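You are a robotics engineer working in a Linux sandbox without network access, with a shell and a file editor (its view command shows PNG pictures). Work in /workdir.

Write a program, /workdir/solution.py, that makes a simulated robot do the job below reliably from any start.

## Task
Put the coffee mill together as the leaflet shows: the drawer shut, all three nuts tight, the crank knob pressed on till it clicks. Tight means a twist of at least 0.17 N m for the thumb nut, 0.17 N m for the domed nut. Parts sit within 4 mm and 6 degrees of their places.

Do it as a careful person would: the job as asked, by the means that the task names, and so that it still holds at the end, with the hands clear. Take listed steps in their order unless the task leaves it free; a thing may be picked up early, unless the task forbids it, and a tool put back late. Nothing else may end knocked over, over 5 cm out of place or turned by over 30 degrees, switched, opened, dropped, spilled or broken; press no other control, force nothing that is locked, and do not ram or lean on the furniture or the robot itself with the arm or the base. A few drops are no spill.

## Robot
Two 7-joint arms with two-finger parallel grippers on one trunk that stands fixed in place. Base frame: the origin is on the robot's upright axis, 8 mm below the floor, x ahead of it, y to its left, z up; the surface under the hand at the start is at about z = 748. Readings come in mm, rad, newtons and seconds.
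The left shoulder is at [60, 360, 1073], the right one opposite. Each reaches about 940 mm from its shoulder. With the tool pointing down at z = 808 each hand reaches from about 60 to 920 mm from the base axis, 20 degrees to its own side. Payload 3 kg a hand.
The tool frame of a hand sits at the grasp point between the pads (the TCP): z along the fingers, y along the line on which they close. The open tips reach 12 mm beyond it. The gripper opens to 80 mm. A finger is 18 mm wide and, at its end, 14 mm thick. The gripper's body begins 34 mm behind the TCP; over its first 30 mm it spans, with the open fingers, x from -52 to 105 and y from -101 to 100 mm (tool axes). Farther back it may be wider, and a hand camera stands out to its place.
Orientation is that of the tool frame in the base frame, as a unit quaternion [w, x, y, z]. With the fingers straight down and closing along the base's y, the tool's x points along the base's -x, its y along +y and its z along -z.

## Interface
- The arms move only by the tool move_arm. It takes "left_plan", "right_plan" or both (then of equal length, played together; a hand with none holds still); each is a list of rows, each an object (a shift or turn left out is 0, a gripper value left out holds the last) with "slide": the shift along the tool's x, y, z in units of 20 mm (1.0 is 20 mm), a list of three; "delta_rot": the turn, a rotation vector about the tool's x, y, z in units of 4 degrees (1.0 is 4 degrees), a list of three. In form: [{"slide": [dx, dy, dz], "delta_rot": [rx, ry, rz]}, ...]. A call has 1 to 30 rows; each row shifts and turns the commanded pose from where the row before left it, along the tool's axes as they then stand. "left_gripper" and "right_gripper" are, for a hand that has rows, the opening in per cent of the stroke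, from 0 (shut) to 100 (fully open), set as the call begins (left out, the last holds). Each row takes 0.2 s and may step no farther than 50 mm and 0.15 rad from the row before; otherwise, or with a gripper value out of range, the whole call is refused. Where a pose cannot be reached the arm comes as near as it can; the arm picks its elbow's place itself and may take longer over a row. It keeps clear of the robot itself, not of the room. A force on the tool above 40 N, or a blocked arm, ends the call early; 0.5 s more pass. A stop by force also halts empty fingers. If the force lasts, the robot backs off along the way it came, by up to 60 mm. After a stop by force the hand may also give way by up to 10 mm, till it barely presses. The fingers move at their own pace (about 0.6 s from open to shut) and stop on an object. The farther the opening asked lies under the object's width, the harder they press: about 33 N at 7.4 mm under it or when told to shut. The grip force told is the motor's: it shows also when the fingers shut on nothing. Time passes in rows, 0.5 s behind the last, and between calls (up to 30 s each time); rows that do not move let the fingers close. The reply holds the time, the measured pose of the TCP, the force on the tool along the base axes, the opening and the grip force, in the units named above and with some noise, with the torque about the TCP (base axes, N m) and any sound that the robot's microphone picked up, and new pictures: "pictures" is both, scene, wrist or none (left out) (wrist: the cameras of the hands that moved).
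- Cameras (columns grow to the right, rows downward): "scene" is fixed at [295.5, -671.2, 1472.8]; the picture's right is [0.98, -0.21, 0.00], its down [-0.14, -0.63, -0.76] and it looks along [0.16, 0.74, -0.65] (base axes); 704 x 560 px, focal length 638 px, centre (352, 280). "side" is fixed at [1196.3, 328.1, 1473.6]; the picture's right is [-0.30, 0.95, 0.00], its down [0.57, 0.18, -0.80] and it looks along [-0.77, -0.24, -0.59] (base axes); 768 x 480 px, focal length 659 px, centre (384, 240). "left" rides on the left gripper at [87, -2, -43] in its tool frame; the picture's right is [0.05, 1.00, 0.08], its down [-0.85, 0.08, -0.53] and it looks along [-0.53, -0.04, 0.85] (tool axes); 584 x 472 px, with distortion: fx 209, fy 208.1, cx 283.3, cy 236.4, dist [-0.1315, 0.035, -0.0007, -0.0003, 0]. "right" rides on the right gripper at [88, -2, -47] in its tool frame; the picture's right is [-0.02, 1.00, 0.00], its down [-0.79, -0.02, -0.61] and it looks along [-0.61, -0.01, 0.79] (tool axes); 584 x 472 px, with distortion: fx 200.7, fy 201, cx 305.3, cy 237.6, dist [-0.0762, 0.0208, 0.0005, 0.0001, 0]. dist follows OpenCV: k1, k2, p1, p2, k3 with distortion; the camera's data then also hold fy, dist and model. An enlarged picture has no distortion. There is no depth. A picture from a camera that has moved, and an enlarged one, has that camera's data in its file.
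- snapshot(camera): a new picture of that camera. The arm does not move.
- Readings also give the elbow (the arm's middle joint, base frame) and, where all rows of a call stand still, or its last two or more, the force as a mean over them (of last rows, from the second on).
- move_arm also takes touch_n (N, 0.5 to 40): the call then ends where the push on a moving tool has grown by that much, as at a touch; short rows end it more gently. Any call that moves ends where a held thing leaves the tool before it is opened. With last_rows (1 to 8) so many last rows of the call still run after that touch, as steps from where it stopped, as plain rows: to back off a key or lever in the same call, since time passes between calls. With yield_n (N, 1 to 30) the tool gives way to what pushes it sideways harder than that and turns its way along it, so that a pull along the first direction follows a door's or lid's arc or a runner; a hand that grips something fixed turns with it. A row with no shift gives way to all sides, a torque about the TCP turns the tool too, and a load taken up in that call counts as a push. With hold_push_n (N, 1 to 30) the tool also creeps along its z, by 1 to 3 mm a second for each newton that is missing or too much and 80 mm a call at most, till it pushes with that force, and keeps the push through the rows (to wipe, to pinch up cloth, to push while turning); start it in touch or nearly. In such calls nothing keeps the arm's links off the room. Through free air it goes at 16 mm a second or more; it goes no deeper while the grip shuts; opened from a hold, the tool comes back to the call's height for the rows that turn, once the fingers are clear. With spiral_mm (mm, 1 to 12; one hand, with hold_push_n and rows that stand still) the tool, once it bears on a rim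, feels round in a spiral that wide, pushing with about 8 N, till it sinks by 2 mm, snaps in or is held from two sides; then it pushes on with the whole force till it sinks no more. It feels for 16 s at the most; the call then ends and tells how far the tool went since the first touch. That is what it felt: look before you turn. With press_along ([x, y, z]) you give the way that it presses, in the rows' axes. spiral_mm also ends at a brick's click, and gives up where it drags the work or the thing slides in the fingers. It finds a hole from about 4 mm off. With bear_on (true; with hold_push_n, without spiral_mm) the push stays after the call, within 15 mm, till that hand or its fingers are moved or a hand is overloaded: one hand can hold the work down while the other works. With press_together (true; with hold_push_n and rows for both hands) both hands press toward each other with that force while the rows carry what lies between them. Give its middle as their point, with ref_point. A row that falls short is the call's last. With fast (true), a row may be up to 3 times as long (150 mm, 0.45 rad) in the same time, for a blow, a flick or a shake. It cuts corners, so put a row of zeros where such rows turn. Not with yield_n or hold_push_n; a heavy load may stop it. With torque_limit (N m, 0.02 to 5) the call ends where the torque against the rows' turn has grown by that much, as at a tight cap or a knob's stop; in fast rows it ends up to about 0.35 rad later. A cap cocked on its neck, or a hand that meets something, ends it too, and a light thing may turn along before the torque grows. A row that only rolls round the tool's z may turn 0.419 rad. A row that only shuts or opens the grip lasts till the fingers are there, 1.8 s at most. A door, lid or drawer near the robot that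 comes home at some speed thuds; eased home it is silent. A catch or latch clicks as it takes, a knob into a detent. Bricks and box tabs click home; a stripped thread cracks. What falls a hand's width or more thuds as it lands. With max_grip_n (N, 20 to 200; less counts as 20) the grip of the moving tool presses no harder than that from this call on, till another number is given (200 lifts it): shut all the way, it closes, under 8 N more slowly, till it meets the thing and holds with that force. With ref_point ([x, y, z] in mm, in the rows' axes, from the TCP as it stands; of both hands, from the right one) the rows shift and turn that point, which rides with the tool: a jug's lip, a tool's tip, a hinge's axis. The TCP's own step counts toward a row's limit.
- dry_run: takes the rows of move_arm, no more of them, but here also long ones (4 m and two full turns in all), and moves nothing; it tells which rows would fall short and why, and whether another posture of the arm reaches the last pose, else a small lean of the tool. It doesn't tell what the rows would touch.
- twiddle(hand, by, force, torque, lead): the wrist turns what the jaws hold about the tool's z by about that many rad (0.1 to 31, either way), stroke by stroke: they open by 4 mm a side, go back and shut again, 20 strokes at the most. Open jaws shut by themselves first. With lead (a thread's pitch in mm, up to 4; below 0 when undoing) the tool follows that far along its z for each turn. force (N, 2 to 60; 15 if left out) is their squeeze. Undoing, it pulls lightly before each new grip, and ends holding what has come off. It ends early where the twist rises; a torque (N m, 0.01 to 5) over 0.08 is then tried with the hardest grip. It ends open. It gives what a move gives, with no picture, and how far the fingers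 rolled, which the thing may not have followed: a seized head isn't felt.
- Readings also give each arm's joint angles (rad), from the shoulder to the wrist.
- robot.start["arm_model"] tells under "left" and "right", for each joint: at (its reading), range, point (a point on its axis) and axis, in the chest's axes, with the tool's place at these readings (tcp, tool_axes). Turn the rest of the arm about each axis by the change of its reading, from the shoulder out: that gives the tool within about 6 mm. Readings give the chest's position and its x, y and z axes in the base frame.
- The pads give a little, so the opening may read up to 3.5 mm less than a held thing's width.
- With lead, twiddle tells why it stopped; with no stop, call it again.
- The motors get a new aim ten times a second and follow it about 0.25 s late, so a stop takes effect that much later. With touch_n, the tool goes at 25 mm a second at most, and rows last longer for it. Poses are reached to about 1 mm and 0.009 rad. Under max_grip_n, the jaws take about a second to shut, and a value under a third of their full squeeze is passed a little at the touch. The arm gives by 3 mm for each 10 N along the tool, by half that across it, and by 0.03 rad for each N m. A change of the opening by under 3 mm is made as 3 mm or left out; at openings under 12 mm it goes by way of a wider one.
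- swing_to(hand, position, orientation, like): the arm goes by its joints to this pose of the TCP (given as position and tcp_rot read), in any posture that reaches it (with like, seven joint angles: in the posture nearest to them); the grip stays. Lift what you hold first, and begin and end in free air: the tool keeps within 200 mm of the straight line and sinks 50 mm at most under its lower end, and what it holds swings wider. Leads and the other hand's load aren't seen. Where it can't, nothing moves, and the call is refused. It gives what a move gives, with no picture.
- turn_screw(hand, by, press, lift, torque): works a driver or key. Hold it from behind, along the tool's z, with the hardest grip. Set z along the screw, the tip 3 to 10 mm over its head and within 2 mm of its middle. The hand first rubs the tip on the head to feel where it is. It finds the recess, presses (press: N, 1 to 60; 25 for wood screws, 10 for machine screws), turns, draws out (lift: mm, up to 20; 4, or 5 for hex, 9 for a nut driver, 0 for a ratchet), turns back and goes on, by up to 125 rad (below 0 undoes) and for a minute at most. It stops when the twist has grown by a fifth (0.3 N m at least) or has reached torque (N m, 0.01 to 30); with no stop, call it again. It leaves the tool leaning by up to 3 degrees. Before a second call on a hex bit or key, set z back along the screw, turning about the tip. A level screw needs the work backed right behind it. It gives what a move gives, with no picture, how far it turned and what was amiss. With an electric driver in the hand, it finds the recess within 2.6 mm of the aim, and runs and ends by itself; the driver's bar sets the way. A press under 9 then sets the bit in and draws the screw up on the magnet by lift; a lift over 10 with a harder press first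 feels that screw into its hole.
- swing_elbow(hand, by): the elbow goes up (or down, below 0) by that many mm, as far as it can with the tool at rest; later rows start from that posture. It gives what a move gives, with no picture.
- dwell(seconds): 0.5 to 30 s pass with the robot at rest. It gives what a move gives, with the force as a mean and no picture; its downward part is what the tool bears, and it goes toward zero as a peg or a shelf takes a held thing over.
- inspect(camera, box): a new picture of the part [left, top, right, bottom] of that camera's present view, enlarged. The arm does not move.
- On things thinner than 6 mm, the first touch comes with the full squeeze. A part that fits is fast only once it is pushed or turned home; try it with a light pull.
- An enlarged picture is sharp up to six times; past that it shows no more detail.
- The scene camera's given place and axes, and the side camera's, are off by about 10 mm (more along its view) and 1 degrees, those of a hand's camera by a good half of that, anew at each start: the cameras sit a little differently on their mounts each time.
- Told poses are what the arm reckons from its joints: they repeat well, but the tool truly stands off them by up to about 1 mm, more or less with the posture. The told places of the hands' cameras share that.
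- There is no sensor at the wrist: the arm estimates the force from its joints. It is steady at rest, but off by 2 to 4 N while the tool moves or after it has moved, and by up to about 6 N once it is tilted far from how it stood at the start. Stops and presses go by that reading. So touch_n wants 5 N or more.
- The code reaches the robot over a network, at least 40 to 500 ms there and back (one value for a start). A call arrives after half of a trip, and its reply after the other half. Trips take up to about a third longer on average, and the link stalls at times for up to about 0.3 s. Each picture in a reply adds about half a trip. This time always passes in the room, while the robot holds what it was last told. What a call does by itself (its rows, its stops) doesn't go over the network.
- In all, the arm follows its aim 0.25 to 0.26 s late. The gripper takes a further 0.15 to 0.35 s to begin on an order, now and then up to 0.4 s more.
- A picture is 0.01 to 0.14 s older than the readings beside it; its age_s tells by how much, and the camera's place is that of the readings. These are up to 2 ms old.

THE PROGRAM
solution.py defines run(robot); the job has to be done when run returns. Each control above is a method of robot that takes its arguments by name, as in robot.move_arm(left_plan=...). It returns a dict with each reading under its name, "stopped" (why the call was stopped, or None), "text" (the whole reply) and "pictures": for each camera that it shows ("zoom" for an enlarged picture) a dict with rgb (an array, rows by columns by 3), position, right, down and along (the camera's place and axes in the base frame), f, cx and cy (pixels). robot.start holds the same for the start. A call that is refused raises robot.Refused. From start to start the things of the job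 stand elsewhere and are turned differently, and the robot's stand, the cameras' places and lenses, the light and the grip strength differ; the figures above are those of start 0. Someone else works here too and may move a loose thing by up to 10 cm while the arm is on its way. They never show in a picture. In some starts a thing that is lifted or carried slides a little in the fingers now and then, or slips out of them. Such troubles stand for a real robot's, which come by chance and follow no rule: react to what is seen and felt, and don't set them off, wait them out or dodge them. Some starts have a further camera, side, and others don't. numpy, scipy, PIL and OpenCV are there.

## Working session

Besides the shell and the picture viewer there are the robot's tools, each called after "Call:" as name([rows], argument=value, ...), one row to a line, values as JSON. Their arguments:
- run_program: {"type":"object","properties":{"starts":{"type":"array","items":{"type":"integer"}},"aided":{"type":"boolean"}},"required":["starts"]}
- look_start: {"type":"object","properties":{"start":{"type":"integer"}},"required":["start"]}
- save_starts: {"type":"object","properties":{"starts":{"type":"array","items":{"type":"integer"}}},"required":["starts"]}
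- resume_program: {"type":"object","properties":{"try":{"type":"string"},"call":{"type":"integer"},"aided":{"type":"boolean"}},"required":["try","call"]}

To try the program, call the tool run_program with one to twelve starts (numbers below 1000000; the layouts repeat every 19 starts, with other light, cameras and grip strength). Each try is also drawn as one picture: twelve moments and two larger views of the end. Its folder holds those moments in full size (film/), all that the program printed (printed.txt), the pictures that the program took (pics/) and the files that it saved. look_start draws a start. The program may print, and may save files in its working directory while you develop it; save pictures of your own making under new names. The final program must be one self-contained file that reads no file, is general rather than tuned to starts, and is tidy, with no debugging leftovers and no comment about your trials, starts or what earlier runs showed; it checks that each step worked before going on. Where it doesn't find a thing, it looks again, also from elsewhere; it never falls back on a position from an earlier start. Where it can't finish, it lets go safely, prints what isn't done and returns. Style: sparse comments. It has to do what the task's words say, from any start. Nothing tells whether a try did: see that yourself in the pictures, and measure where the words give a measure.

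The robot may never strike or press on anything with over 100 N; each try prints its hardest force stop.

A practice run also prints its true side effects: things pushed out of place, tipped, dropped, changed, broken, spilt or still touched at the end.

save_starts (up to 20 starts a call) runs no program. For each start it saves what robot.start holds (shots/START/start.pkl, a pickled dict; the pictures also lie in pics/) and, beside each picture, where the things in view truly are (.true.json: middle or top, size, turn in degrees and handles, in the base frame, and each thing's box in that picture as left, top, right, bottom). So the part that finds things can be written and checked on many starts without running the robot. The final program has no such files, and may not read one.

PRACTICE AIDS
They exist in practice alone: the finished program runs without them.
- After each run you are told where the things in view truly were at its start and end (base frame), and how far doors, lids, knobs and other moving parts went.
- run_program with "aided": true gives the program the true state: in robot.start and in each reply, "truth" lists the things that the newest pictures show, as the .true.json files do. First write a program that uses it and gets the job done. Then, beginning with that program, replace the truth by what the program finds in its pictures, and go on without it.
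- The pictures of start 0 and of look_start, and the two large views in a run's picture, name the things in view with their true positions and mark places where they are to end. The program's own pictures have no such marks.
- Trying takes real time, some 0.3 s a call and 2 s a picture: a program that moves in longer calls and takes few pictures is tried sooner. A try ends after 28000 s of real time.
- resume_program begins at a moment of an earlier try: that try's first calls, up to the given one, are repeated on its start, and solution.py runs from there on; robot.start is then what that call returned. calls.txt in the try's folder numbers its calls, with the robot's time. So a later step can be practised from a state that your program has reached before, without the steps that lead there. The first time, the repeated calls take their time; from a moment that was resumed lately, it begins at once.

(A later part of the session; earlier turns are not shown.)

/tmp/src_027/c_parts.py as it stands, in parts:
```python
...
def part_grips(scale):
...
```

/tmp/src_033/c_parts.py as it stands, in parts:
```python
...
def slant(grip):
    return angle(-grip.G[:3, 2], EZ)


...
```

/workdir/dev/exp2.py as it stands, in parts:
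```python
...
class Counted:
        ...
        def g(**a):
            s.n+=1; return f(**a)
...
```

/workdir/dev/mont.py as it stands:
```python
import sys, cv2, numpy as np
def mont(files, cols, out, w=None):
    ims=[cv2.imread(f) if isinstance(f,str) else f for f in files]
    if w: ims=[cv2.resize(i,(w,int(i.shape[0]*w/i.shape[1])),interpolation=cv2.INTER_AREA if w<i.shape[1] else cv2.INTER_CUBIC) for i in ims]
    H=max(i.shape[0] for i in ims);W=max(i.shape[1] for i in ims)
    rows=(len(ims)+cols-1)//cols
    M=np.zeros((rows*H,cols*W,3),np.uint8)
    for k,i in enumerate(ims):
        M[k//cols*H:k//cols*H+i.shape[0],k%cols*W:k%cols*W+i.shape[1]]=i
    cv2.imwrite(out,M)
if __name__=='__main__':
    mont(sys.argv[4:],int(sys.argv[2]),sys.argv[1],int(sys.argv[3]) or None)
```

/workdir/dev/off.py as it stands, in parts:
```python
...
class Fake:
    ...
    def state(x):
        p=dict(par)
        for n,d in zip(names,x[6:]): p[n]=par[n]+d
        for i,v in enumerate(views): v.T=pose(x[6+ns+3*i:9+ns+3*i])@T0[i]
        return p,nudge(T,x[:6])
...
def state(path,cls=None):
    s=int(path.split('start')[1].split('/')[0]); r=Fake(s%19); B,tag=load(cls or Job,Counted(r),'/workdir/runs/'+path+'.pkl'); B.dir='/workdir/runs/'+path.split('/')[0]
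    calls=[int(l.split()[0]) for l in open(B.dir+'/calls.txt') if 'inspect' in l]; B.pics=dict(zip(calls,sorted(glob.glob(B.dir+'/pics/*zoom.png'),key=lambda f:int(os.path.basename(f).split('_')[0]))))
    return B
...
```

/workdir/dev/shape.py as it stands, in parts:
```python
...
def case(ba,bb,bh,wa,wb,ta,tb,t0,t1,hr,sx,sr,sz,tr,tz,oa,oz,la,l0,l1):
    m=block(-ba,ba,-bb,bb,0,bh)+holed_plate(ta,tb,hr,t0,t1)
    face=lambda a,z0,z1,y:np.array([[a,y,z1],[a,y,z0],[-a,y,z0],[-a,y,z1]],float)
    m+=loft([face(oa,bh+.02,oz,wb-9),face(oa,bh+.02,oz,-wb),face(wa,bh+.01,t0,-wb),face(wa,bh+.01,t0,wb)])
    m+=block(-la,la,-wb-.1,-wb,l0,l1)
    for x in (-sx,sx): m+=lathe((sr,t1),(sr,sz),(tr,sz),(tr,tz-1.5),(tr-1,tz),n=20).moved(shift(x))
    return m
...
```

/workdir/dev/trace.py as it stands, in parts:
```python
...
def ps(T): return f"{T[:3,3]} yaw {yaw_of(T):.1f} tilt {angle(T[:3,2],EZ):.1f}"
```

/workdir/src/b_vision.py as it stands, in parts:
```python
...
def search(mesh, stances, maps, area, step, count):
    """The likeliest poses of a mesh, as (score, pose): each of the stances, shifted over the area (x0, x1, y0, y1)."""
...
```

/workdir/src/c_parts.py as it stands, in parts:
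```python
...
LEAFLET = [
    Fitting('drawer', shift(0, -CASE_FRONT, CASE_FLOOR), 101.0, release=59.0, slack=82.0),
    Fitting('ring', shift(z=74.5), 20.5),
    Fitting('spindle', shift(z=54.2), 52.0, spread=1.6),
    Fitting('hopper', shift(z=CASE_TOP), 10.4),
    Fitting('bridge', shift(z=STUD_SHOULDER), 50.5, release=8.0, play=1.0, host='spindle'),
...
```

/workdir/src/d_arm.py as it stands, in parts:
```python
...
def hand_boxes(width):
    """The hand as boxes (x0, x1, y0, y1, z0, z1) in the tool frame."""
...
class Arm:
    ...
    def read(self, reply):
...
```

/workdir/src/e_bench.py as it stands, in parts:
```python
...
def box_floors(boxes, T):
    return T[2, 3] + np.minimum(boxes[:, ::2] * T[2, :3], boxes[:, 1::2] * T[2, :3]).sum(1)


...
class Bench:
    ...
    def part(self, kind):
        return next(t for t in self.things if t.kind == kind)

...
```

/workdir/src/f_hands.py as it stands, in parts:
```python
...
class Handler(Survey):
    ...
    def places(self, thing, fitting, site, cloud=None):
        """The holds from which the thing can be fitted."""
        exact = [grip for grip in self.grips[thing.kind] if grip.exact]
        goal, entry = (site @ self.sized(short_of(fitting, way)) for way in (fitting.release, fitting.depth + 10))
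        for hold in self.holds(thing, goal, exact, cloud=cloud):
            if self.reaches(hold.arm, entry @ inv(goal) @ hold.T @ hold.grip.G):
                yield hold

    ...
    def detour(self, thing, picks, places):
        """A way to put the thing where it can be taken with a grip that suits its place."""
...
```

```bash
cd /workdir && for s in 151 157 158; do f=runs/076_start$s/log.txt; n=$(grep -n "DROP hopper" $f | head -1 | cut -d: -f1); echo == $s; sed -n "$n,\$p" $f | grep -v "== saved\|swung\|elbow" | cut -c1-210 | head -42; done
```

```text
== 151
#### DROP hopper from 75 [643.65 347.55 818.2 ] yaw 120.2 tilt 0.8 t=662 n=353
the left arm stopped: the held thing left the tool; trying again
!! TROUBLE t=665 n=355 fit_part>mount>put_on>line_up>travel>fly>cross>go 
 find hopper [([616.0, 330.0], 0.65), ([612.0, 337.0], 0.28), ([556.0, 290.0], 0.27)]
  see hopper [616.14 330.66 769.67] yaw -155.7 tilt 63.4 0.69 0.0
carry hopper to [624.   292.   742.56] yaw -105.0 tilt 0.0
take hopper left 3.6 lean 18 open 14 t=678 n=368
  see hopper [616.   330.81 769.67] yaw 24.2 tilt 63.4 0.7 0.0
  see hopper [616.32 330.57 769.6 ] yaw 24.3 tilt 63.4 0.69 0.0
the fingers met something by the hopper; trying again
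!! TROUBLE t=695 n=374 fit_part>mount>put_on>fetch>carry>take 
 find hopper [([611.0, 328.0], 0.64)]
  see hopper [611.5  327.85 769.67] yaw -155.9 tilt 63.4 0.69 0.0
carry hopper to [624.   292.   742.56] yaw 135.0 tilt 0.0
take hopper left 6.8 lean 38 open 14 t=710 n=387
  see hopper [611.26 328.02 769.67] yaw 24.0 tilt 63.4 0.72 0.0
  see hopper [611.07 328.07 769.67] yaw 24.1 tilt 63.4 0.75 0.0
the fingers met something by the hopper; trying again
!! TROUBLE t=733 n=393 fit_part>mount>put_on>fetch>carry>take 
 find hopper [([602.0, 323.0], 0.66)]
  see hopper [602.58 323.32 769.64] yaw -156.0 tilt 63.4 0.69 0.0
carry hopper to [624.   292.   742.56] yaw -105.0 tilt 0.0
take hopper left 7.7 lean 30 open 14 t=749 n=406
  see hopper [602.33 323.02 769.65] yaw -28.2 tilt 63.4 0.69 0.0
  see hopper [602.56 323.08 769.6 ] yaw -28.5 tilt 63.4 0.68 0.0
the fingers met something by the hopper; trying again
!! TROUBLE t=768 n=412 fit_part>mount>put_on>fetch>carry>take 
 find hopper [([594.0, 325.0], 0.65)]
  see hopper [594.33 324.61 769.6 ] yaw -152.8 tilt 63.4 0.71 0.0
carry hopper to [624.   292.   742.56] yaw -105.0 tilt 0.0
take hopper left 8.7 lean 18 open 14 t=783 n=425
  see hopper [594.6  325.39 769.61] yaw 27.2 tilt 63.4 0.69 0.0
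  see hopper [594.82 325.16 769.69] yaw 27.2 tilt 63.4 0.68 0.0
the fingers met something by the hopper; trying again
!! TROUBLE t=804 n=431 fit_part>mount>put_on>fetch>carry>take 
 find hopper [([589.0, 322.0], 0.64), ([532.0, 279.0], 0.27)]
  see hopper [589.33 322.89 769.64] yaw -152.7 tilt 63.4 0.71 0.0
carry hopper to [624.   292.   742.56] yaw 135.0 tilt 0.0
take hopper left 11.6 lean 38 open 14 t=819 n=444
  see hopper [589.65 322.32 769.64] yaw 27.2 tilt 63.4 0.72 0.0
  see hopper [589.45 322.82 769.65] yaw 27.2 tilt 63.4 0.76 0.0
the fingers met something by the hopper; trying again
== 157
#### DROP hopper from 24 [624.09 503.34 757.02] yaw -1.6 tilt 0.7 t=519 n=312
the left arm stopped: the held thing left the tool; trying again
!! TROUBLE t=522 n=314 fit_part>mount>put_on>fetch>take>move>go 
   > 535.0 left heard: thud | stopped in row 25 (left hand): the held thing left the tool; the commanded pose is now the measured one
the left arm stopped: the held thing left the tool; trying again
!! TROUBLE t=535 n=319 fit_part>mount>put_on>line_up>travel>fly>cross>go 
  other setting ring [('[505.85 -97.69 732.82] yaw 11.4 tilt 0.0', np.float64(0.33))]
 find hopper [([790.0, 264.0], 0.31), ([796.0, 234.0], 0.28), ([788.0, 271.0], 0.28)]
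  see hopper [811.03 247.73 783.12] yaw 179.0 tilt 180.0 0.65 0.0
carry hopper to [720.   425.21 784.83] yaw 90.0 tilt 90.0
take hopper left 6.0 lean 40 open 14 t=550 n=332
  see hopper [812.09 246.74 783.14] yaw 130.0 tilt 180.0 0.52 0.0
  see hopper [810.85 247.61 784.16] yaw 130.3 tilt 179.9 0.71 0.0
  width 64.7 63.7 33.5 z 1.5
  inhand [0.16 0.13 0.26] yaw -0.1 tilt 0.3 0.73 64.4 vs grip [ 0.49 -0.07  0.71] yaw 0.1 tilt 0.1
  set down [-3.06  0.2  -0.11] yaw 0.2 tilt 0.5
 find hopper [([716.0, 428.0], 0.65)]
  see hopper [715.42 427.35 761.23] yaw -88.0 tilt 63.4 0.73 0.0
carry hopper to [672.   400.   732.31] yaw 150.0 tilt 0.0
take hopper left 6.4 lean 38 open 14 t=589 n=357
  see hopper [715.19 427.81 761.23] yaw 91.6 tilt 63.4 0.7 0.0
  see hopper [715.69 427.57 761.25] yaw 91.4 tilt 63.4 0.71 0.0
the fingers met something by the hopper; trying again
!! TROUBLE t=611 n=363 fit_part>mount>put_on>fetch>carry>take 
 find hopper [([716.0, 419.0], 0.67)]
  see hopper [716.06 419.06 761.25] yaw -89.0 tilt 63.4 0.72 0.0
carry hopper to [672.   400.   732.31] yaw -45.0 tilt 0.0
take hopper left 7.9 lean 22 open 14 t=625 n=376
  see hopper [715.54 420.08 761.33] yaw 60.1 tilt 63.4 0.64 0.0
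  see hopper [715.48 419.76 762.26] yaw 59.9 tilt 63.3 0.65 0.0
the fingers met something by the hopper; trying again
!! TROUBLE t=644 n=382 fit_part>mount>put_on>fetch>carry>take 
 find hopper [([716.0, 415.0], 0.66)]
  see hopper [715.96 414.76 761.2 ] yaw -88.5 tilt 63.4 0.71 0.0
carry hopper to [672.   436.   732.31] yaw -75.0 tilt 0.0
take hopper left 11.1 lean 39 open 14 t=658 n=395
  see hopper [715.16 415.74 762.52] yaw 39.2 tilt 63.5 0.66 0.0
  see hopper [715.27 415.56 762.53] yaw 39.0 tilt 63.5 0.68 0.0
the fingers met something by the hopper; trying again
!! TROUBLE t=681 n=401 fit_part>mount>put_on>fetch>carry>take 
 find hopper [([711.0, 407.0], 0.68)]
  see hopper [711.66 407.18 761.24] yaw -87.6 tilt 63.4 0.68 0.0
== 158
#### DROP hopper from 77 [439.1  488.98 810.79] yaw -13.1 tilt 0.4 t=615 n=354
the left arm stopped: the held thing left the tool; trying again
!! TROUBLE t=618 n=356 fit_part>mount>put_on>line_up>travel>fly>cross>go 
 find hopper [([463.0, 520.0], 0.73)]
  see hopper [463.04 520.14 762.18] yaw 61.0 tilt 63.4 0.75 0.0
carry hopper to [492.   460.   733.54] yaw -45.0 tilt 0.0
take hopper left 4.3 lean 18 open 14 t=631 n=370
  see hopper [463.56 519.96 762.26] yaw -118.8 tilt 63.4 0.66 0.0
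  see hopper [463.74 520.2  762.35] yaw -118.8 tilt 63.4 0.69 0.0
the fingers met something by the hopper; trying again
!! TROUBLE t=650 n=376 fit_part>mount>put_on>fetch>carry>take 
 find hopper [([465.0, 525.0], 0.74), ([507.0, 586.0], 0.28)]
  see hopper [465.01 525.56 762.11] yaw 61.3 tilt 63.4 0.74 0.0
carry hopper to [540.   460.   733.54] yaw 150.0 tilt 0.0
take hopper left 6.1 lean 38 open 14 t=667 n=390
  see hopper [465.59 525.   762.11] yaw -118.6 tilt 63.4 0.75 0.0
  see hopper [465.83 524.67 762.09] yaw -118.7 tilt 63.4 0.74 0.0
the fingers met something by the hopper; trying again
!! TROUBLE t=688 n=396 fit_part>mount>put_on>fetch>carry>take 
 find hopper [([470.0, 532.0], 0.74), ([511.0, 593.0], 0.28)]
  see hopper [469.95 532.4  762.11] yaw 62.1 tilt 63.4 0.74 0.0
carry hopper to [504.   412.   733.54] yaw -45.0 tilt 0.0
take hopper left 7.8 lean 35 open 14 t=703 n=410
  see hopper [470.49 532.03 762.14] yaw -86.9 tilt 63.4 0.69 0.0
  see hopper [470.6  532.06 762.07] yaw -86.9 tilt 63.4 0.72 0.0
the fingers met something by the hopper; trying again
!! TROUBLE t=721 n=416 fit_part>mount>put_on>fetch>carry>take 
 find hopper [([470.0, 541.0], 0.73)]
  see hopper [469.54 541.69 762.09] yaw 59.2 tilt 63.4 0.74 0.0
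carry hopper to [492.   460.   733.54] yaw -45.0 tilt 0.0
take hopper left 7.9 lean 30 open 14 t=738 n=430
  see hopper [470.58 541.36 762.08] yaw -68.3 tilt 63.4 0.7 0.0
  see hopper [470.68 541.36 762.04] yaw -68.2 tilt 63.4 0.7 0.0
the fingers met something by the hopper; trying again
!! TROUBLE t=757 n=436 fit_part>mount>put_on>fetch>carry>take 
 find hopper [([470.0, 549.0], 0.73)]
  see hopper [469.84 549.94 762.11] yaw 57.8 tilt 63.4 0.75 0.0
carry hopper to [504.   460.   733.54] yaw -45.0 tilt 0.0
take hopper left 9.4 lean 35 open 14 t=772 n=450
  see hopper [470.36 549.63 762.12] yaw -153.0 tilt 63.4 0.69 0.0
  see hopper [470.66 549.92 762.07] yaw -153.3 tilt 63.4 0.72 0.0
the fingers met something by the hopper; trying again
```

```bash
cd /workdir && f=runs/076_start162/log.txt; n=$(grep -n "DROP setting" $f | head -1 | cut -d: -f1); sed -n "$((n-6)),\$p" $f | grep -v "== saved\|swung\|elbow" | cut -c1-210 | head -70; tail -12 $f | cut -c1-200
```

```text
carry setting ring to [504.   -44.   737.55] yaw 30.0 tilt 0.0
take setting ring right 7.6 lean 36 open 14 t=1722 n=906
  see setting ring [802.69 -56.86 737.53] yaw 81.8 tilt 0.0 0.56 0.0
  see setting ring [802.9  -57.41 739.41] yaw 81.7 tilt 0.1 0.61 0.0
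  width 35.3 36.5 43.2 z 1.9
  bias [-0.04 -0.06  0.16] yaw -0.0 tilt 0.1
#### DROP setting ring from 19 [802.32 -57.64 756.75] yaw 81.8 tilt 0.1 t=1750 n=919
the right arm stopped: the held thing left the tool; trying again
!! TROUBLE t=1754 n=921 fit_part>mount>put_on>fetch>carry>take>move>go 
 find setting ring [([803.0, -57.0], 0.56)]
  see setting ring [802.35 -57.44 737.85] yaw -8.1 tilt 0.0 0.58 0.0
found no way to take the setting ring; trying again
!! TROUBLE t=1774 n=934 fit_part>mount>put_on>fetch>detour 
found no way to take the setting ring; trying again
!! TROUBLE t=1789 n=938 fit_part>mount>put_on>fetch>detour 
found no way to take the setting ring; trying again
!! TROUBLE t=1802 n=942 fit_part>mount>put_on>fetch>detour 
found no way to take the setting ring; trying again
!! TROUBLE t=1808 n=944 fit_part>mount>put_on>fetch>detour 
found no way to take the setting ring; trying again
!! TROUBLE t=1815 n=946 fit_part>mount>put_on>fetch>detour 
found no way to take the setting ring; trying again
!! TROUBLE t=1822 n=948 fit_part>mount>put_on>fetch>detour 
found no way to take the setting ring; trying again
!! TROUBLE t=1829 n=950 fit_part>mount>put_on>fetch>detour 
found no way to take the setting ring; trying again
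!! TROUBLE t=1836 n=952 fit_part>mount>put_on>fetch>detour 
found no way to take the setting ring; trying again
!! TROUBLE t=1843 n=954 fit_part>mount>put_on>fetch>detour 
FAILED t=1843 n=954 Traceback (most recent call last):
  File "solution.py", line 2780, in run
    if C.get('EXEC'): exec(open('/workdir/dev/steps.py').read(),{**globals(),**locals()})
                      ~~~~^^^^^^^^^^^^^^^^^^^^^^^^^^^^^^^^^^^^^^^^^^^^^^^^^^^^^^^^^^^^^^^
  File "<string>", line 17, in <module>
  File "solution.py", line 2662, in assemble
    self.insist(self.fit_part, undone[0])
    ~~~~~~~~~~~^^^^^^^^^^^^^^^^^^^^^^^^^^
  File "solution.py", line 2644, in insist
    raise Trouble(str(last))
<run_path>.Trouble: found no way to take the setting ring

FAILED t=1843 n=954 Traceback (most recent call last):
  File "solution.py", line 2780, in run
    if C.get('EXEC'): exec(open('/workdir/dev/steps.py').read(),{**globals(),**locals()})
                      ~~~~^^^^^^^^^^^^^^^^^^^^^^^^^^^^^^^^^^^^^^^^^^^^^^^^^^^^^^^^^^^^^^^
  File "<string>", line 17, in <module>
  File "solution.py", line 2662, in assemble
    self.insist(self.fit_part, undone[0])
    ~~~~~~~~~~~^^^^^^^^^^^^^^^^^^^^^^^^^^
  File "solution.py", line 2644, in insist
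    raise Trouble(str(last))
<run_path>.Trouble: found no way to take the setting ring
```

```bash
cd /workdir && for f in $(grep -l "see hopper.*tilt 63" runs/*/log.txt); do echo $f $(grep -A6 "take hopper" $f | grep -A1 "tilt 63" | grep -v "see hopper\|^--" | cut -c1-40 | head -3 | tr '\n' '|'); done; f=runs/076_start158/log.txt; grep -n "   >" $f | cut -c1-200 | tail -12; sed -n 370,380p runs/076_start158/calls.txt | cut -c1-250; ls runs/076_start158/film; cat dev/pp.py
```

```text
runs/076_start151/log.txt the fingers met something by the hopper;|the fingers met something by the hopper;|the fingers met something by the hopper;|
runs/076_start157/log.txt the fingers met something by the hopper;|the fingers met something by the hopper;|the fingers met something by the hopper;|
runs/076_start158/log.txt the fingers met something by the hopper;|the fingers met something by the hopper;|the fingers met something by the hopper;|
76:   > 358.9 left left hand out of reach, approached as far as the arm can: row 1
208:   > 835.6 left stopped in row 19 (left hand): the force on the tool passed its limit at 40 N (the readings are from after the stop); the commanded pose is now the measured one
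370 631.5 s inspect
371 642.4 s move_arm
372 642.4 s inspect
373 644.3 s move_arm
374 644.4 s inspect
375 645.5 s move_arm
376 650.3 s move_arm
377 651.2 s move_arm
378 653.6 s move_arm
379 656.4 s move_arm
380 657.4 s move_arm
00_0s.png
01_27s.png
02_52s.png
03_120s.png
04_175s.png
05_249s.png
06_312s.png
07_419s.png
08_517s.png
09_642s.png
10_797s.png
11_938s.png
import sys,glob,os,cv2
sys.path.insert(0,'/workdir/dev'); from mont import mont
# pp.py cols width run_start:call,call ... raw pictures
if os.path.exists('/workdir/v/a.png'): os.remove('/workdir/v/a.png')
ims=[]
for a in sys.argv[3:]:
    d,ns=a.split(':'); r,s=d.split('_'); D=f'/workdir/runs/{r}_start{s}'
    calls=[int(l.split()[0]) for l in open(D+'/calls.txt') if 'inspect' in l]; pics=dict(zip(calls,sorted(glob.glob(D+'/pics/*zoom.png'),key=lambda f:int(os.path.basename(f).split('_')[0]))))
    for n in ns.split(','):
        n=int(n)
        while n not in pics: n-=1
        im=cv2.imread(pics[n])[::-1,::-1].copy(); cv2.putText(im,f'{d}:{n}',(4,20),0,.7,(0,0,255),2); ims.append(im)
mont(ims,int(sys.argv[1]),'/workdir/v/a.png',int(sys.argv[2]))
```

View /workdir/runs/076_start158/film.png

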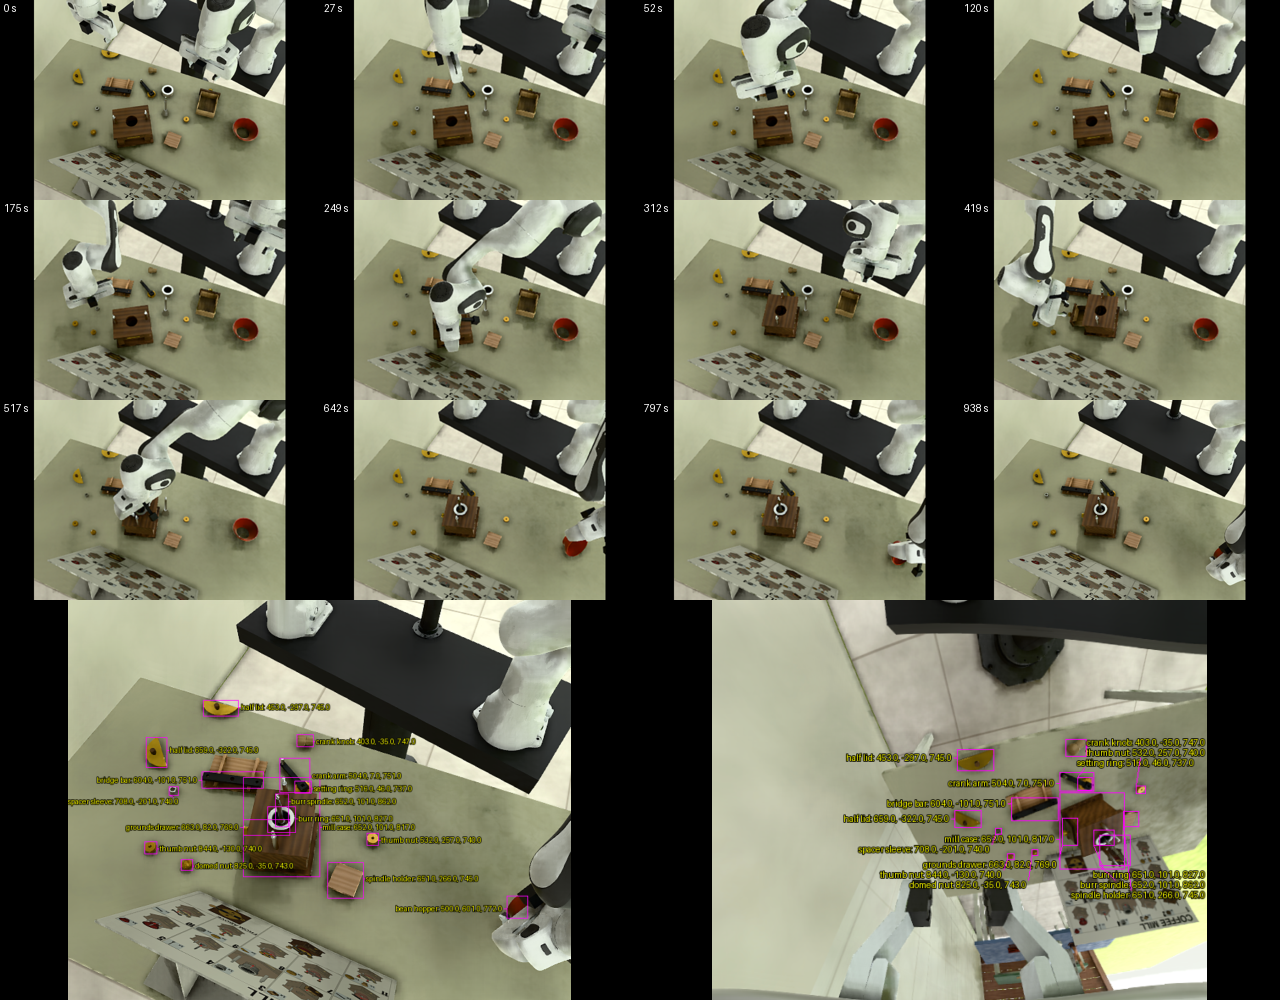

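```bash
cd /workdir && cat > dev/t_lies.py <<'E'
import glob,re,sys,collections
C=collections.defaultdict(collections.Counter)
for f in sorted(glob.glob('/workdir/runs/*/log.txt')):
    if int(f.split('/')[-2][:3])<int(sys.argv[1]): continue
    L=[l for l in open(f).read().splitlines() if not l.startswith(('  swung','  elbow','   >','  swing','  other'))]
    for i,l in enumerate(L):
        m=re.match(r'take (.+) (left|right) ',l)
        if not m: continue
        j=i+1; tilt=None
        while j<len(L) and L[j].startswith('  see'): tilt=float(re.search(r'tilt (\S+)',L[j])[1]); j+=1
        if tilt is None or tilt<25 or j>=len(L): continue
        out='ok' if L[j].startswith('  width') and 'missed' not in ''.join(L[j+1:j+2]) else 'MISSED' if L[j].startswith('  width') else 'MET' if 'met' in L[j] else 'other'
        C[m[1],int(round(tilt/5)*5)][out]+=1
for k in sorted(C): print(k,dict(C[k]))
E
python3 dev/t_lies.py 40; grep -n "   >.*limit" -B8 -A8 runs/076_start162/log.txt | cut -c1-220; grep -n "TROUBLE" runs/076_start162/log.txt | cut -c1-130 | head -20
```

```text
('crank', 90) {'ok': 2}
('drawer', 90) {'other': 1, 'ok': 2}
('drawer', 175) {'ok': 1}
('hopper', 65) {'MET': 26}
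('hopper', 180) {'ok': 1}
('knob', 70) {'ok': 1}
('knob', 80) {'ok': 111, 'other': 6}
('knob', 100) {'ok': 1}
('knob', 180) {'ok': 2}
('setting ring', 90) {'ok': 1}
('sleeve', 90) {'other': 1, 'ok': 2}
('spindle', 95) {'MISSED': 1, 'ok': 2}
('thumb nut', 90) {'ok': 4}
('thumb nut', 180) {'ok': 4, 'other': 1}
103-the left arm stopped: the held thing left the tool; trying again
104-!! TROUBLE t=499 n=239 fit_part>mount>put_on>line_up>travel>fly>cross>go 
105-== saved 239 (12, None) t=499 n=239
106- find spindle [([690.0, 600.0], 0.51)]
107-  see spindle [690.23 600.37 737.52] yaw 24.9 tilt 0.0 0.62 0.0
108-take spindle left 1.0 lean 0 open 14 t=516 n=252
109-  see spindle [689.91 600.06 737.52] yaw -68.5 tilt 0.0 0.6 0.0
110-  see spindle [690.05 599.96 737.52] yaw -72.0 tilt 0.0 0.61 0.0
111:   > 533.2 left stopped in row 1 (left hand): the force on the tool passed its limit at 40 N (the readings are from after the stop); the commanded pose is now the measured one
112-  width 6.2 6.3 42.5 z 0.1
113-  inhand [-0.39  0.21  0.06] yaw 0.2 tilt 0.2 0.62 6.2 vs grip [0.32 0.35 0.81] yaw -0.1 tilt 0.2
114-  mill [-0.15  0.37 -0.38] yaw -0.1 tilt 0.0 0.7
115-  mill [ 0.08 -0.15 -0.08] yaw -0.0 tilt 0.0 0.68
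116-  inhand [-0.1   0.03 -0.05] yaw 0.3 tilt 0.2 0.66 6.2 vs grip [0.14 0.2  0.86] yaw -0.3 tilt 0.3
117-  down to 0.05 [0.2  0.22] [-0.4 -1.3  0.4] t=560 n=273
118-  mill [ 0.1  -0.2   0.03] yaw 0.0 tilt 0.0 0.72
119-  over spindle [-0.36  0.54 53.63] yaw -1.0 tilt 0.3 [0.72, 0.72, 0.72, 0.56, 0.43, 0.41, 0.41, 0.39, 0.39, 0.3, 0.32, 0.33, 0.3, 0.32, 0.38, 0.32, 0.27, 0.27, 0.27, 0.21, 0.18, 0.15, 0.13, 0.12, 0.12, 0.11, 0.11, 0.
41:!! TROUBLE t=198 n=98 fit_part>mount>put_on>line_up>travel>fly>cross>go 
74:!! TROUBLE t=366 n=169 fit_part>mount>put_on>fetch>take>move>go 
104:!! TROUBLE t=499 n=239 fit_part>mount>put_on>line_up>travel>fly>cross>go 
128:!! TROUBLE t=594 n=291 fit_part>mount>put_on>fetch>take>move>go 
132:!! TROUBLE t=612 n=298 fit_part>mount>put_on>line_up>check_hold 
159:!! TROUBLE t=726 n=356 fit_part>mount>put_on>fetch>take>move>go 
186:!! TROUBLE t=831 n=416 fit_part>mount>put_on>fetch>take>move>go 
243:!! TROUBLE t=1142 n=586 fit_part>mount>put_on>fetch>carry>travel>fly>cross>go 
298:!! TROUBLE t=1452 n=751 fit_part>mount>put_on>fetch>take>move>go 
321:!! TROUBLE t=1544 n=803 fit_part>mount>put_on>line_up>travel>fly>cross>go 
345:!! TROUBLE t=1639 n=858 fit_part>mount>put_on>line_up>travel>fly>cross>go 
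380:!! TROUBLE t=1754 n=921 fit_part>mount>put_on>fetch>carry>take>move>go 
385:!! TROUBLE t=1774 n=934 fit_part>mount>put_on>fetch>detour 
388:!! TROUBLE t=1789 n=938 fit_part>mount>put_on>fetch>detour 
391:!! TROUBLE t=1802 n=942 fit_part>mount>put_on>fetch>detour 
394:!! TROUBLE t=1808 n=944 fit_part>mount>put_on>fetch>detour 
397:!! TROUBLE t=1815 n=946 fit_part>mount>put_on>fetch>detour 
400:!! TROUBLE t=1822 n=948 fit_part>mount>put_on>fetch>detour 
403:!! TROUBLE t=1829 n=950 fit_part>mount>put_on>fetch>detour 
406:!! TROUBLE t=1836 n=952 fit_part>mount>put_on>fetch>detour 
```

```bash
cd /workdir && cat > /tmp/t.py <<'E'
exec(open('/workdir/dev/off.py').read())
for n in (906,934):
    B=state(f'076_start162/state_{n}')
    t=B.part('setting ring'); f=LEAFLET[10]
    picks=B.picks(t); places=list(B.places(t,f,B.case.T))
    print(ps(t.T),[(h.arm.side,round(h.cost,1),round(slant(h.grip))) for h in picks],[(h.arm.side,round(h.cost,1)) for h in places])
    try: a,b=B.detour(t,picks,places); print(ps(b.T))
    except Trouble as e: print(e)
E
python3 /tmp/t.py
```

```text
[803.65 -56.88 737.5 ] yaw -7.3 tilt 0.0 [('right', np.float64(7.5), 36), ('right', np.float64(9.5), 36), ('right', np.float64(9.8), 36), ('left', np.float64(11.9), 36)] [('left', np.float64(1.2)), ('left', np.float64(1.1)), ('left', np.float64(1.0))]
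[504.   -44.   737.55] yaw 30.0 tilt 0.0
[802.35 -57.44 737.85] yaw -8.1 tilt 0.0 [('right', np.float64(4.3), 15), ('right', np.float64(4.4), 15), ('right', np.float64(4.9), 15), ('right', np.float64(5.7), 15), ('right', np.float64(5.8), 15), ('right', np.float64(6.3), 26), ('right', np.float64(6.9), 26), ('right', np.float64(7.3), 15), ('right', np.float64(7.6), 36), ('right', np.float64(8.0), 26), ('right', np.float64(9.4), 36), ('left', np.float64(9.9), 26)] [('left', np.float64(1.2)), ('left', np.float64(1.1)), ('left', np.float64(1.0))]
found no way to take the setting ring
```

```bash
cd /workdir && cat > /tmp/t.py <<'E'
import glob,re,sys,collections
C=collections.defaultdict(lambda:collections.defaultdict(list))
for f in sorted(glob.glob('/workdir/runs/*/log.txt')):
    L=[l for l in open(f).read().splitlines()]
    seen=set()
    for i,l in enumerate(L):
        m=re.match(r'  see (.+?) \[.*tilt (\S+) (\S+)',l)
        if m and any(x.startswith(' find '+m[1]) for x in L[max(i-4,0):i]) and float(m[3])>0.45:
            k=(m[1],int(round(float(m[2])/10)*10))
            if k not in seen: seen.add(k); C[k[0]][k[1]].append(f.split('/')[-2].replace('_start',':'))
for k in sorted(C): print(k,{t:(len(v) if len(v)>3 else v) for t,v in sorted(C[k].items())})
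E
python3 /tmp/t.py
cat > /tmp/t2.py <<'E'
exec(open('/workdir/dev/off.py').read())
for sc in (0.96,):
  G=part_grips(sc)
  for k,gs in G.items():
    print(k,sorted({(round(slant(g)),round(box_floors(hand_boxes(g.width+7),g.G).min(),1)) for g in gs}))
E
python3 /tmp/t2.py | sed 's/np.float64//g'
```

```text
bridge {0: 20, 20: ['073:179'], 80: ['073:179', '074:154'], 90: ['073:179']}
crank {0: 51, 10: 5, 90: ['032:1', '046:96', '074:152']}
domed nut {0: 155, 90: ['032:1', '032:18', '035:32'], 140: ['032:1', '035:32']}
drawer {0: 40, 90: ['039:38', '064:143'], 170: ['039:38'], 180: ['034:23', '039:38', '061:143']}
hopper {0: 14, 60: ['076:151', '076:157', '076:158'], 180: ['076:157']}
knob {70: ['066:150'], 80: 16, 100: ['046:99'], 180: ['074:153', '076:155']}
lid {0: 32, 10: ['030:1'], 20: ['039:35'], 90: ['061:145'], 130: ['039:35', '061:145']}
ring {0: 30, 80: ['032:10', '036:45', '038:53'], 180: ['032:10', '036:45']}
setting ring {0: 31, 90: ['059:132']}
sleeve {0: 24, 90: 4}
spindle {0: 17, 100: 5}
thumb nut {0: 32, 90: 5, 180: 4}
case [(0, (72.5))]
drawer [(0, (24.5)), (15, (23.5)), (20, (25.2)), (26, (22.4)), (26, (23.3)), (36, (2.6)), (36, (23.5)), (45, (-14.4)), (45, (23.5))]
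ring [(0, (22.1)), (15, (21.1)), (26, (20.0)), (26, (20.9)), (36, (0.2)), (36, (21.1)), (45, (-16.8)), (45, (21.1))]
spindle [(0, (106.1)), (15, (105.1)), (26, (104.0)), (26, (104.9)), (36, (84.2)), (36, (105.1)), (45, (67.2)), (45, (105.1)), (51, (30.6)), (76, (-41.9)), (76, (13.0)), (96, (-62.3)), (96, (-26.2))]
hopper [(33, (7.0)), (36, (1.5)), (41, (-3.6)), (47, (-8.8)), (54, (-19.5)), (54, (-18.4)), (54, (-13.8))]
bridge [(0, (1.9)), (15, (0.9)), (26, (-0.1)), (26, (0.7)), (36, (-20.0)), (36, (1.0)), (45, (-37.0)), (45, (1.0))]
thumb nut [(0, (2.4)), (15, (1.4)), (26, (0.3)), (26, (1.2)), (36, (-19.5)), (36, (1.5)), (45, (-36.5)), (45, (1.5))]
lid [(0, (11.5)), (15, (10.5)), (26, (9.5)), (26, (10.3)), (36, (-10.4)), (36, (10.6)), (45, (-27.4)), (45, (10.6))]
sleeve [(0, (1.6)), (15, (0.6)), (26, (-0.4)), (26, (0.4)), (36, (-20.3)), (36, (0.7)), (45, (-37.3)), (45, (0.7))]
setting ring [(0, (1.1)), (15, (0.0)), (26, (-1.0)), (26, (-0.1)), (36, (-20.9)), (36, (0.1)), (45, (-37.9)), (45, (0.1))]
crank [(0, (1.4)), (0, (1.9)), (0, (8.2)), (15, (0.4)), (15, (0.9)), (15, (7.1)), (26, (-0.6)), (26, (-0.1)), (26, (0.2)), (26, (0.7)), (26, (6.1)), (26, (7.0)), (36, (-20.5)), (36, (-20.0)), (36, (-13.8)), (36, (0.5)), (36, (1.0)), (36, (7.2)), (45, (-37.5)), (45, (-37.0)), (45, (-30.8)), (45, (0.5)), (45, (1.0)), (45, (7.2))]
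domed nut [(0, (2.9)), (15, (1.9)), (26, (0.8)), (26, (1.7)), (36, (-19.0)), (36, (1.9)), (45, (-36.0)), (45, (1.9))]
knob [(0, (17.8)), (15, (16.7)), (42, (-15.1)), (59, (-46.4)), (59, (1.4)), (79, (-72.4)), (79, (-16.8)), (90, (-92.8)), (99, (-93.2)), (99, (-66.7))]
```

```bash
cd /workdir && sed -n '/def resting/,$p' src/e_survey.py | grep -v "#DEV" | head -250
```

```text
    def resting(self, thing, tilt, height=0.0):
        """The pose of a thing that lies on the table with that tilt, its middle over the base's origin."""
        x, y, _ = apply(tilt, thing.mesh.corners().mean(0))
        return shift(-x, -y, self.table + height - apply(tilt, thing.mesh.V)[:, 2].min()) @ tilt

    def lies(self, thing):
        """The usual ways for a thing to lie, and the others."""
        upright = [self.resting(thing, np.eye(4), z) for z in (0, REST_TOP)]
        tipped = [self.resting(thing, tilt) for tilt in TIPPED.get(thing.kind, [])]
        if thing.kind in ('knob', 'holder') or thing.kind == 'spindle' and self.ground is not None:
            return upright[:1] + tipped[:1], tipped[1:]
        return upright if thing.kind == 'bridge' else upright[:1], tipped

    def candidates(self, thing, maps, area, lies):
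        """Where the thing may be, as (pose, quality), if it lies in one of the given ways."""
        mesh, stances, found = thing.mesh, [], []
        step = np.clip(np.ptp(mesh.V, axis=0)[:2].min() / 12, 2, 4).round()
        for T in lies:
            n = TURNS.get(thing.kind, ROUND) if abs(T[2, 2]) > 0.999 else 1
            radius = norm(apply(T, mesh.V)[:, :2], axis=1).max()
            yaws = [0] if n == ROUND else np.arange(0, 360 / n, np.degrees(1.6 * step / radius))
            stances += [turn(EZ, yaw) @ T for yaw in yaws]
        for _, T in search(mesh, stances, maps, area, step, 8) if stances else []:
            views = showing(maps, apply(T, mesh.corners().mean(0)))
            found += [self.judge(thing, T, views, [3, 3, 0.3, 0, 0, 6], 4)] if views else []
        return sorted(found, key=lambda f: -f[1])

    def judge(self, thing, T, views, prior, reach):
        """The pose of a thing near T, and how much what lies there looks like it."""
        T, quality = self.refit(thing, views, prior, reach, T)
        points = apply(T, thing.mesh.cloud()[::3])
        others, colours = self.solids(points.mean(0), thing), [np.zeros((1, 3))]
        for view in views:
            pixels = view.project(points[~hidden(points, view.eye, others + view.blockers)])
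            colours.append(sample(view.rgb, pixels[view.inside(pixels)]))
        r, g, b = np.log(np.median(np.vstack(colours), axis=0) + 8.0)
        colour = np.array([r - g, g - b, (r + g + b) / 3])
        off_colour = norm(colour - np.clip(colour, *STUFF.get(thing.kind, WOOD)))
        overlap = [t.encloses(points).mean() - 0.4 * (t.kind != 'leaflet') for t in self.things
                   if t is not thing and t.size < 2.5 * thing.size or t.kind == 'leaflet']
        unseen = 1 - max(map(len, colours)) / len(points)
        sunk = self.table - points[:, 2].min()
        doubts = [min(0.4 * off_colour, 0.2), 0.5 * max(overlap, default=0), unseen - 0.55, 0.1 * (sunk - 1.2)]
        if thing.kind == 'drawer' and T[2, 2] < -0.9:
            doubts.append(0.11)  # all the edges of an upturned drawer show on an upright one too
        if thing.kind in LOOK_ALIKE and all(box_gap(mesh.box(), at, points) > 4 for mesh, at in others):
            doubts.append(0.03 * (-sunk - 4))
        return T, quality - np.maximum(doubts, 0).sum()

    def recognise(self, thing, views, leeway=0.0):
        """Corrects a loose thing's pose by close views; tells whether it is there."""
        T, quality = self.judge(thing, thing.T, views, LEVEL, 5)
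        reverse, inverse = (pose(thing.middle) @ turn(axis, 180) @ pose(-thing.middle) @ thing.T for axis in (EZ, EX))
        if thing.kind == 'thumb nut':
            T, quality = clearly_better(self.judge(thing, inverse, views, LEVEL, 5), (T, quality))
        if thing.kind == 'setting ring':
            hole = square_hole().scaled(self.scale)
            yaw = max((0, -30, 30), key=lambda yaw: fit(hole, T @ turn(EZ, yaw), views, [0.3, 0.3, 0, 0, 0, 1], 0.6)[1])
            T, quality = self.judge(thing, T @ turn(EZ, yaw), views, LEVEL, 2)
        if quality < 0.6:
            starts = (reverse, LEVEL), (thing.T, PROPPED), (shift(z=4) @ thing.T, PROPPED)
            T, quality = clearly_better(best_fit(self.judge(thing, P, views, prior, 4) for P, prior in starts), (T, quality))
        rival = 0.0
        if thing.kind in LOOK_ALIKE and T[2, 2] > -0.9:
            own, rival = (fit(self.meshes[kind], T, views, LEVEL, 3)[1] for kind in (thing.kind, LOOK_ALIKE[thing.kind]))
            rival -= own
        if quality + leeway + self.patience < (GOOD_FIT if thing.kind in STUFF else MILL_FIT) or rival > 0:
            return False
        thing.T = T
        return True

    def look_at(self, thing, poses):
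        corners, wider = (np.vstack([apply(T, thing.mesh.corners(margin)) for T in poses]) for margin in (0, 15))
        x, y, z = corners.mean(0)
        return self.vantage(corners, [(x, y, z + h) for h in (130, 220, 310)], thing).look(wider)

    def look_closer(self, thing, starts):
        """Looks from near at where the thing seems to be, trying every way that it may lie there."""
        views, level = [self.look_at(thing, [thing.T])], shift(z=thing.cloud()[:, 2].min() - self.table)
        found = [self.judge(thing, T, views, LEVEL, 5) for T in starts]
        if best_fit(found)[1] < 0.6:
            maps = [EdgeMap(mosaic(views, thing.corners(25)))]
            for lie in sum(self.lies(thing), []):
                found += [self.judge(thing, T, views, LEVEL, 3)
                          for T, _ in self.candidates(thing, maps, around(thing.middle, 80), [level @ lie])[:2]]
        found.sort(key=lambda f: -f[1])
        thing.T = clearly_better(best_fit(self.judge(thing, T, views, PROPPED, 4) for T, _ in found[:4]), found[0])[0]
        return self.recognise(thing, views)

    def single_out(self, thing, found):
        """Takes the best of the candidates if it is plainly the thing; else looks at them more closely."""
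        def apart(A, B):
            return min(norm(apply(A @ S - B, thing.mesh.corners()), axis=1).max() for S in thing.turns()) > 16

        found = sorted(found, key=lambda f: -f[1])
        found = [f for k, f in enumerate(found) if f[1] > 0.27 and all(apart(f[0], T) for T, _ in found[:k])]
        if not found or thing.kind not in self.grips and found[0][1] < 0.3:
            return False
        before, (thing.T, quality) = thing.T, found[0]
        wanted = LARGEST_FIRST.count(thing.kind) - sum(t.kind == thing.kind for t in self.things)
        sure = quality > SURE_FIT and sum(q > quality - 0.05 for _, q in found) <= wanted and thing.kind != 'domed nut'
        if sure or thing.kind not in self.grips:
            return True
        places = np.array([apply(T, thing.mesh.corners().mean(0)) for T, _ in found])
        alike = norm(places - places[:, None], axis=2) < 20
        for k in [k for k in range(len(found)) if not alike[k, :k].any()][:6]:
            thing.T = found[k][0]
            if self.look_closer(thing, [found[j][0] for j in np.flatnonzero(alike[k])]):
                return True
        thing.T = before
        return False

    def find_leaflet(self, maps):
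        stances = [shift(z=self.table) @ turn(EZ, yaw) for yaw in np.arange(-125, -55, 2.5)]
        views, found = [m.view for m in maps], []
        for width in range(380, 470, 11):
            bars, solid = leaflet_meshes(width)
            rim = bars[0] + bars[1] + bars[2]
            for _, T in search(rim, stances, maps, (620, 940, -360, 600), 5, 2):
                T = fit(rim, T, views, [5, 5, 1, 0, 0, 2], 6, [self.case.solid])[0]
                quality = np.mean([fit(bar, T, views, [3, 1, 0, 0, 0, 0], 3, [self.case.solid], T)[1] for bar in bars])
                found.append((quality, Thing('leaflet', solid, T)))
        quality, leaflet = max(found, key=lambda f: f[0], default=(0, None))
        self.things += [leaflet] if quality > 0.25 else []

    def find_parts(self, maps):
        self.find_leaflet(covered(maps, self.things))
        missing = []
        for kind in LARGEST_FIRST:
            thing = Thing(kind, self.meshes[kind], np.eye(4))
            found = self.candidates(thing, covered(maps, self.things), WORKSPACE, self.lies(thing)[0])
            (self.things if self.single_out(thing, found) else missing).append(thing)
        for thing in missing:
            if thing.kind in self.grips:
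                self.find_anywhere(thing)
                self.things.append(thing)

    def sweep(self, x, height):
        """Scans from three places across the table."""
        scans = []
        for y in self.middle + np.array([-350, 0, 350]):
            arm = min(self.arms, key=lambda arm: abs(arm.shoulder[1] - y))
            self.travel(arm, tool_pose((x, y, self.table + height), 0), None if arm.load else 80)
            scans.append(self.scan(arm))
        return scans

    def find_anywhere(self, thing):
        for x, height in ((420, 390), (620, 390)):
            if self.find_in(thing, self.sweep(x, height), WORKSPACE):
                return
        self.patience = min(self.patience + 0.03, 0.09)
        raise Trouble(f'the {thing.kind} is nowhere to be seen')

    def check_others(self, thing, maps):
        """Follows up the loose parts that a falling or shifted thing has knocked aside."""
        for other in (t for t in self.loose() if t not in (thing, *(arm.load for arm in self.arms)) and t.size > thing.size / 4):
            views = showing(maps, other.middle)
            if views and self.judge(other, other.T, views, LEVEL, 2)[1] < GOOD_FIT:
                rest = covered(maps, [t for t in self.things if t not in (thing, other)])
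                found = self.candidates(other, rest, around(other.middle, 80), sum(self.lies(other), []))
                other.T = found[0][0] if found and found[0][1] > SURE_FIT else other.T

    def find_in(self, thing, scans, area):
        """Seeks the thing on the bare table and on its stand, then before, in and on the other things."""
        maps, lies = [self.edge_map(*scan) for scan in scans], sum(self.lies(thing), [])
        self.check_others(thing, maps)
        others = [t for t in self.things if t is not thing]
        bare = covered(maps, [t for t in others if t.kind != STANDS.get(thing.kind)])
        if self.single_out(thing, [f for lie in lies for f in self.candidates(thing, bare, area, [lie])]):
            return True
        maps = covered(maps, [t for t in others if t.size < 1.2 * thing.size and t.kind != 'rest' or t.kind == 'leaflet'])
        found = self.candidates(thing, maps, area, lies)
        for other in (t for t in others if t.kind in PERCHES and showing(maps, t.middle)):
            level = shift(z=other.T[2, 3] + PERCHES[other.kind] * self.scale - self.table)
            found += [(T, quality) for T, quality in self.candidates(thing, maps, around(other.middle, 80), level @ lies)
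                      if box_gap(other.mesh.box(), other.T, apply(T, thing.mesh.V)) < 1]
        return self.single_out(thing, [f for f in found if f[1] > GOOD_FIT])

    def find_again(self, thing):
        self.roomy, (x, y, _) = False, thing.middle
        arm = self.vantage(oblong(*around((x, y), 90), self.table + 20), [(x, y, self.table + 360)], thing)
        scan, area = self.scan(arm), around((x, y), 160)
        if thing is self.case:
            stances = [pose((0, 0, thing.T[2, 3]), thing.T) @ turn(EZ, yaw) for yaw in range(-88, 89, 4)]
            for _, T in search(self.mill_mesh(), stances, [self.edge_map(*scan)], area, 4, 1):
                self.shift_mill(T)
            self.sight_mill([arm.look(thing.corners(30))], 6)
            return
        T, quality = self.find_on_mill(thing)
        if quality > SURE_FIT or not self.find_in(thing, [scan], area):
            thing.T = T
            if quality + self.patience > GOOD_FIT:
                return
            self.find_anywhere(thing)
        thing.guesses = []

    def find_on_mill(self, thing):
        starts = [self.case.T @ T for T in thing.guesses]
        if not starts:
            return thing.T, 0.0
        thing.T = starts[len(starts) // 2]
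        views = [self.look_at(thing, starts)]
        T, quality = best_fit(self.refit(thing, views, PROPPED, 4, T) for T in starts)
        return T, quality

    def sight_mill(self, views, reach=2.0, moves=(np.eye(4),), least=0.0):
        """Corrects the pose of the mill as a whole, if the views show it off by at least that much."""
        mesh, prior = self.mill_mesh(), [reach, reach, 0.5, 0, 0, reach / 2]
        start = pose((*self.case.T[:2, 3], self.table), self.case.T)
        T, quality = best_fit(fit(mesh, start @ move, views, prior, reach) for move in moves)
        if quality < SURE_FIT and reach > 2:
            moves = [shift(x, y) @ turn(EZ, yaw) for x, y, _ in circle(6, 0, 6) for yaw in (-3, 3)]
            T, quality = clearly_better(best_fit(fit(mesh, start @ move, views, prior, reach) for move in moves), (T, quality))
        if quality + self.case.leeway < MILL_FIT:
            raise Trouble('the mill is not where it was', self.case)
        if not self.case.near(T, least):
            self.shift_mill(T)

    def survey(self):
        for arm in self.arms:
            arm.move(shift(z=max(self.table + 360 - arm.T[2, 3], 1)) @ arm.T, rest=0)
        self.things, scans = [], []
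        for x in (395, 560):
            scans += self.sweep(x, 408)
            T = self.spot_case([self.edge_map(*scan) for scan in scans[-3:]])
            if T is not None:
                break
        else:
            raise Trouble('the case is nowhere to be seen')
        self.case = Thing('case', self.meshes['case'], T)
        self.things, self.middle = [self.case], T[1, 3] - 50
        scans += self.measure_up()
        self.find_parts([self.edge_map(*scan) for scan in scans])
        self.find_front()
        self.ground = cv2.convexHull(np.float32(self.cloud()[:, :2]))
```

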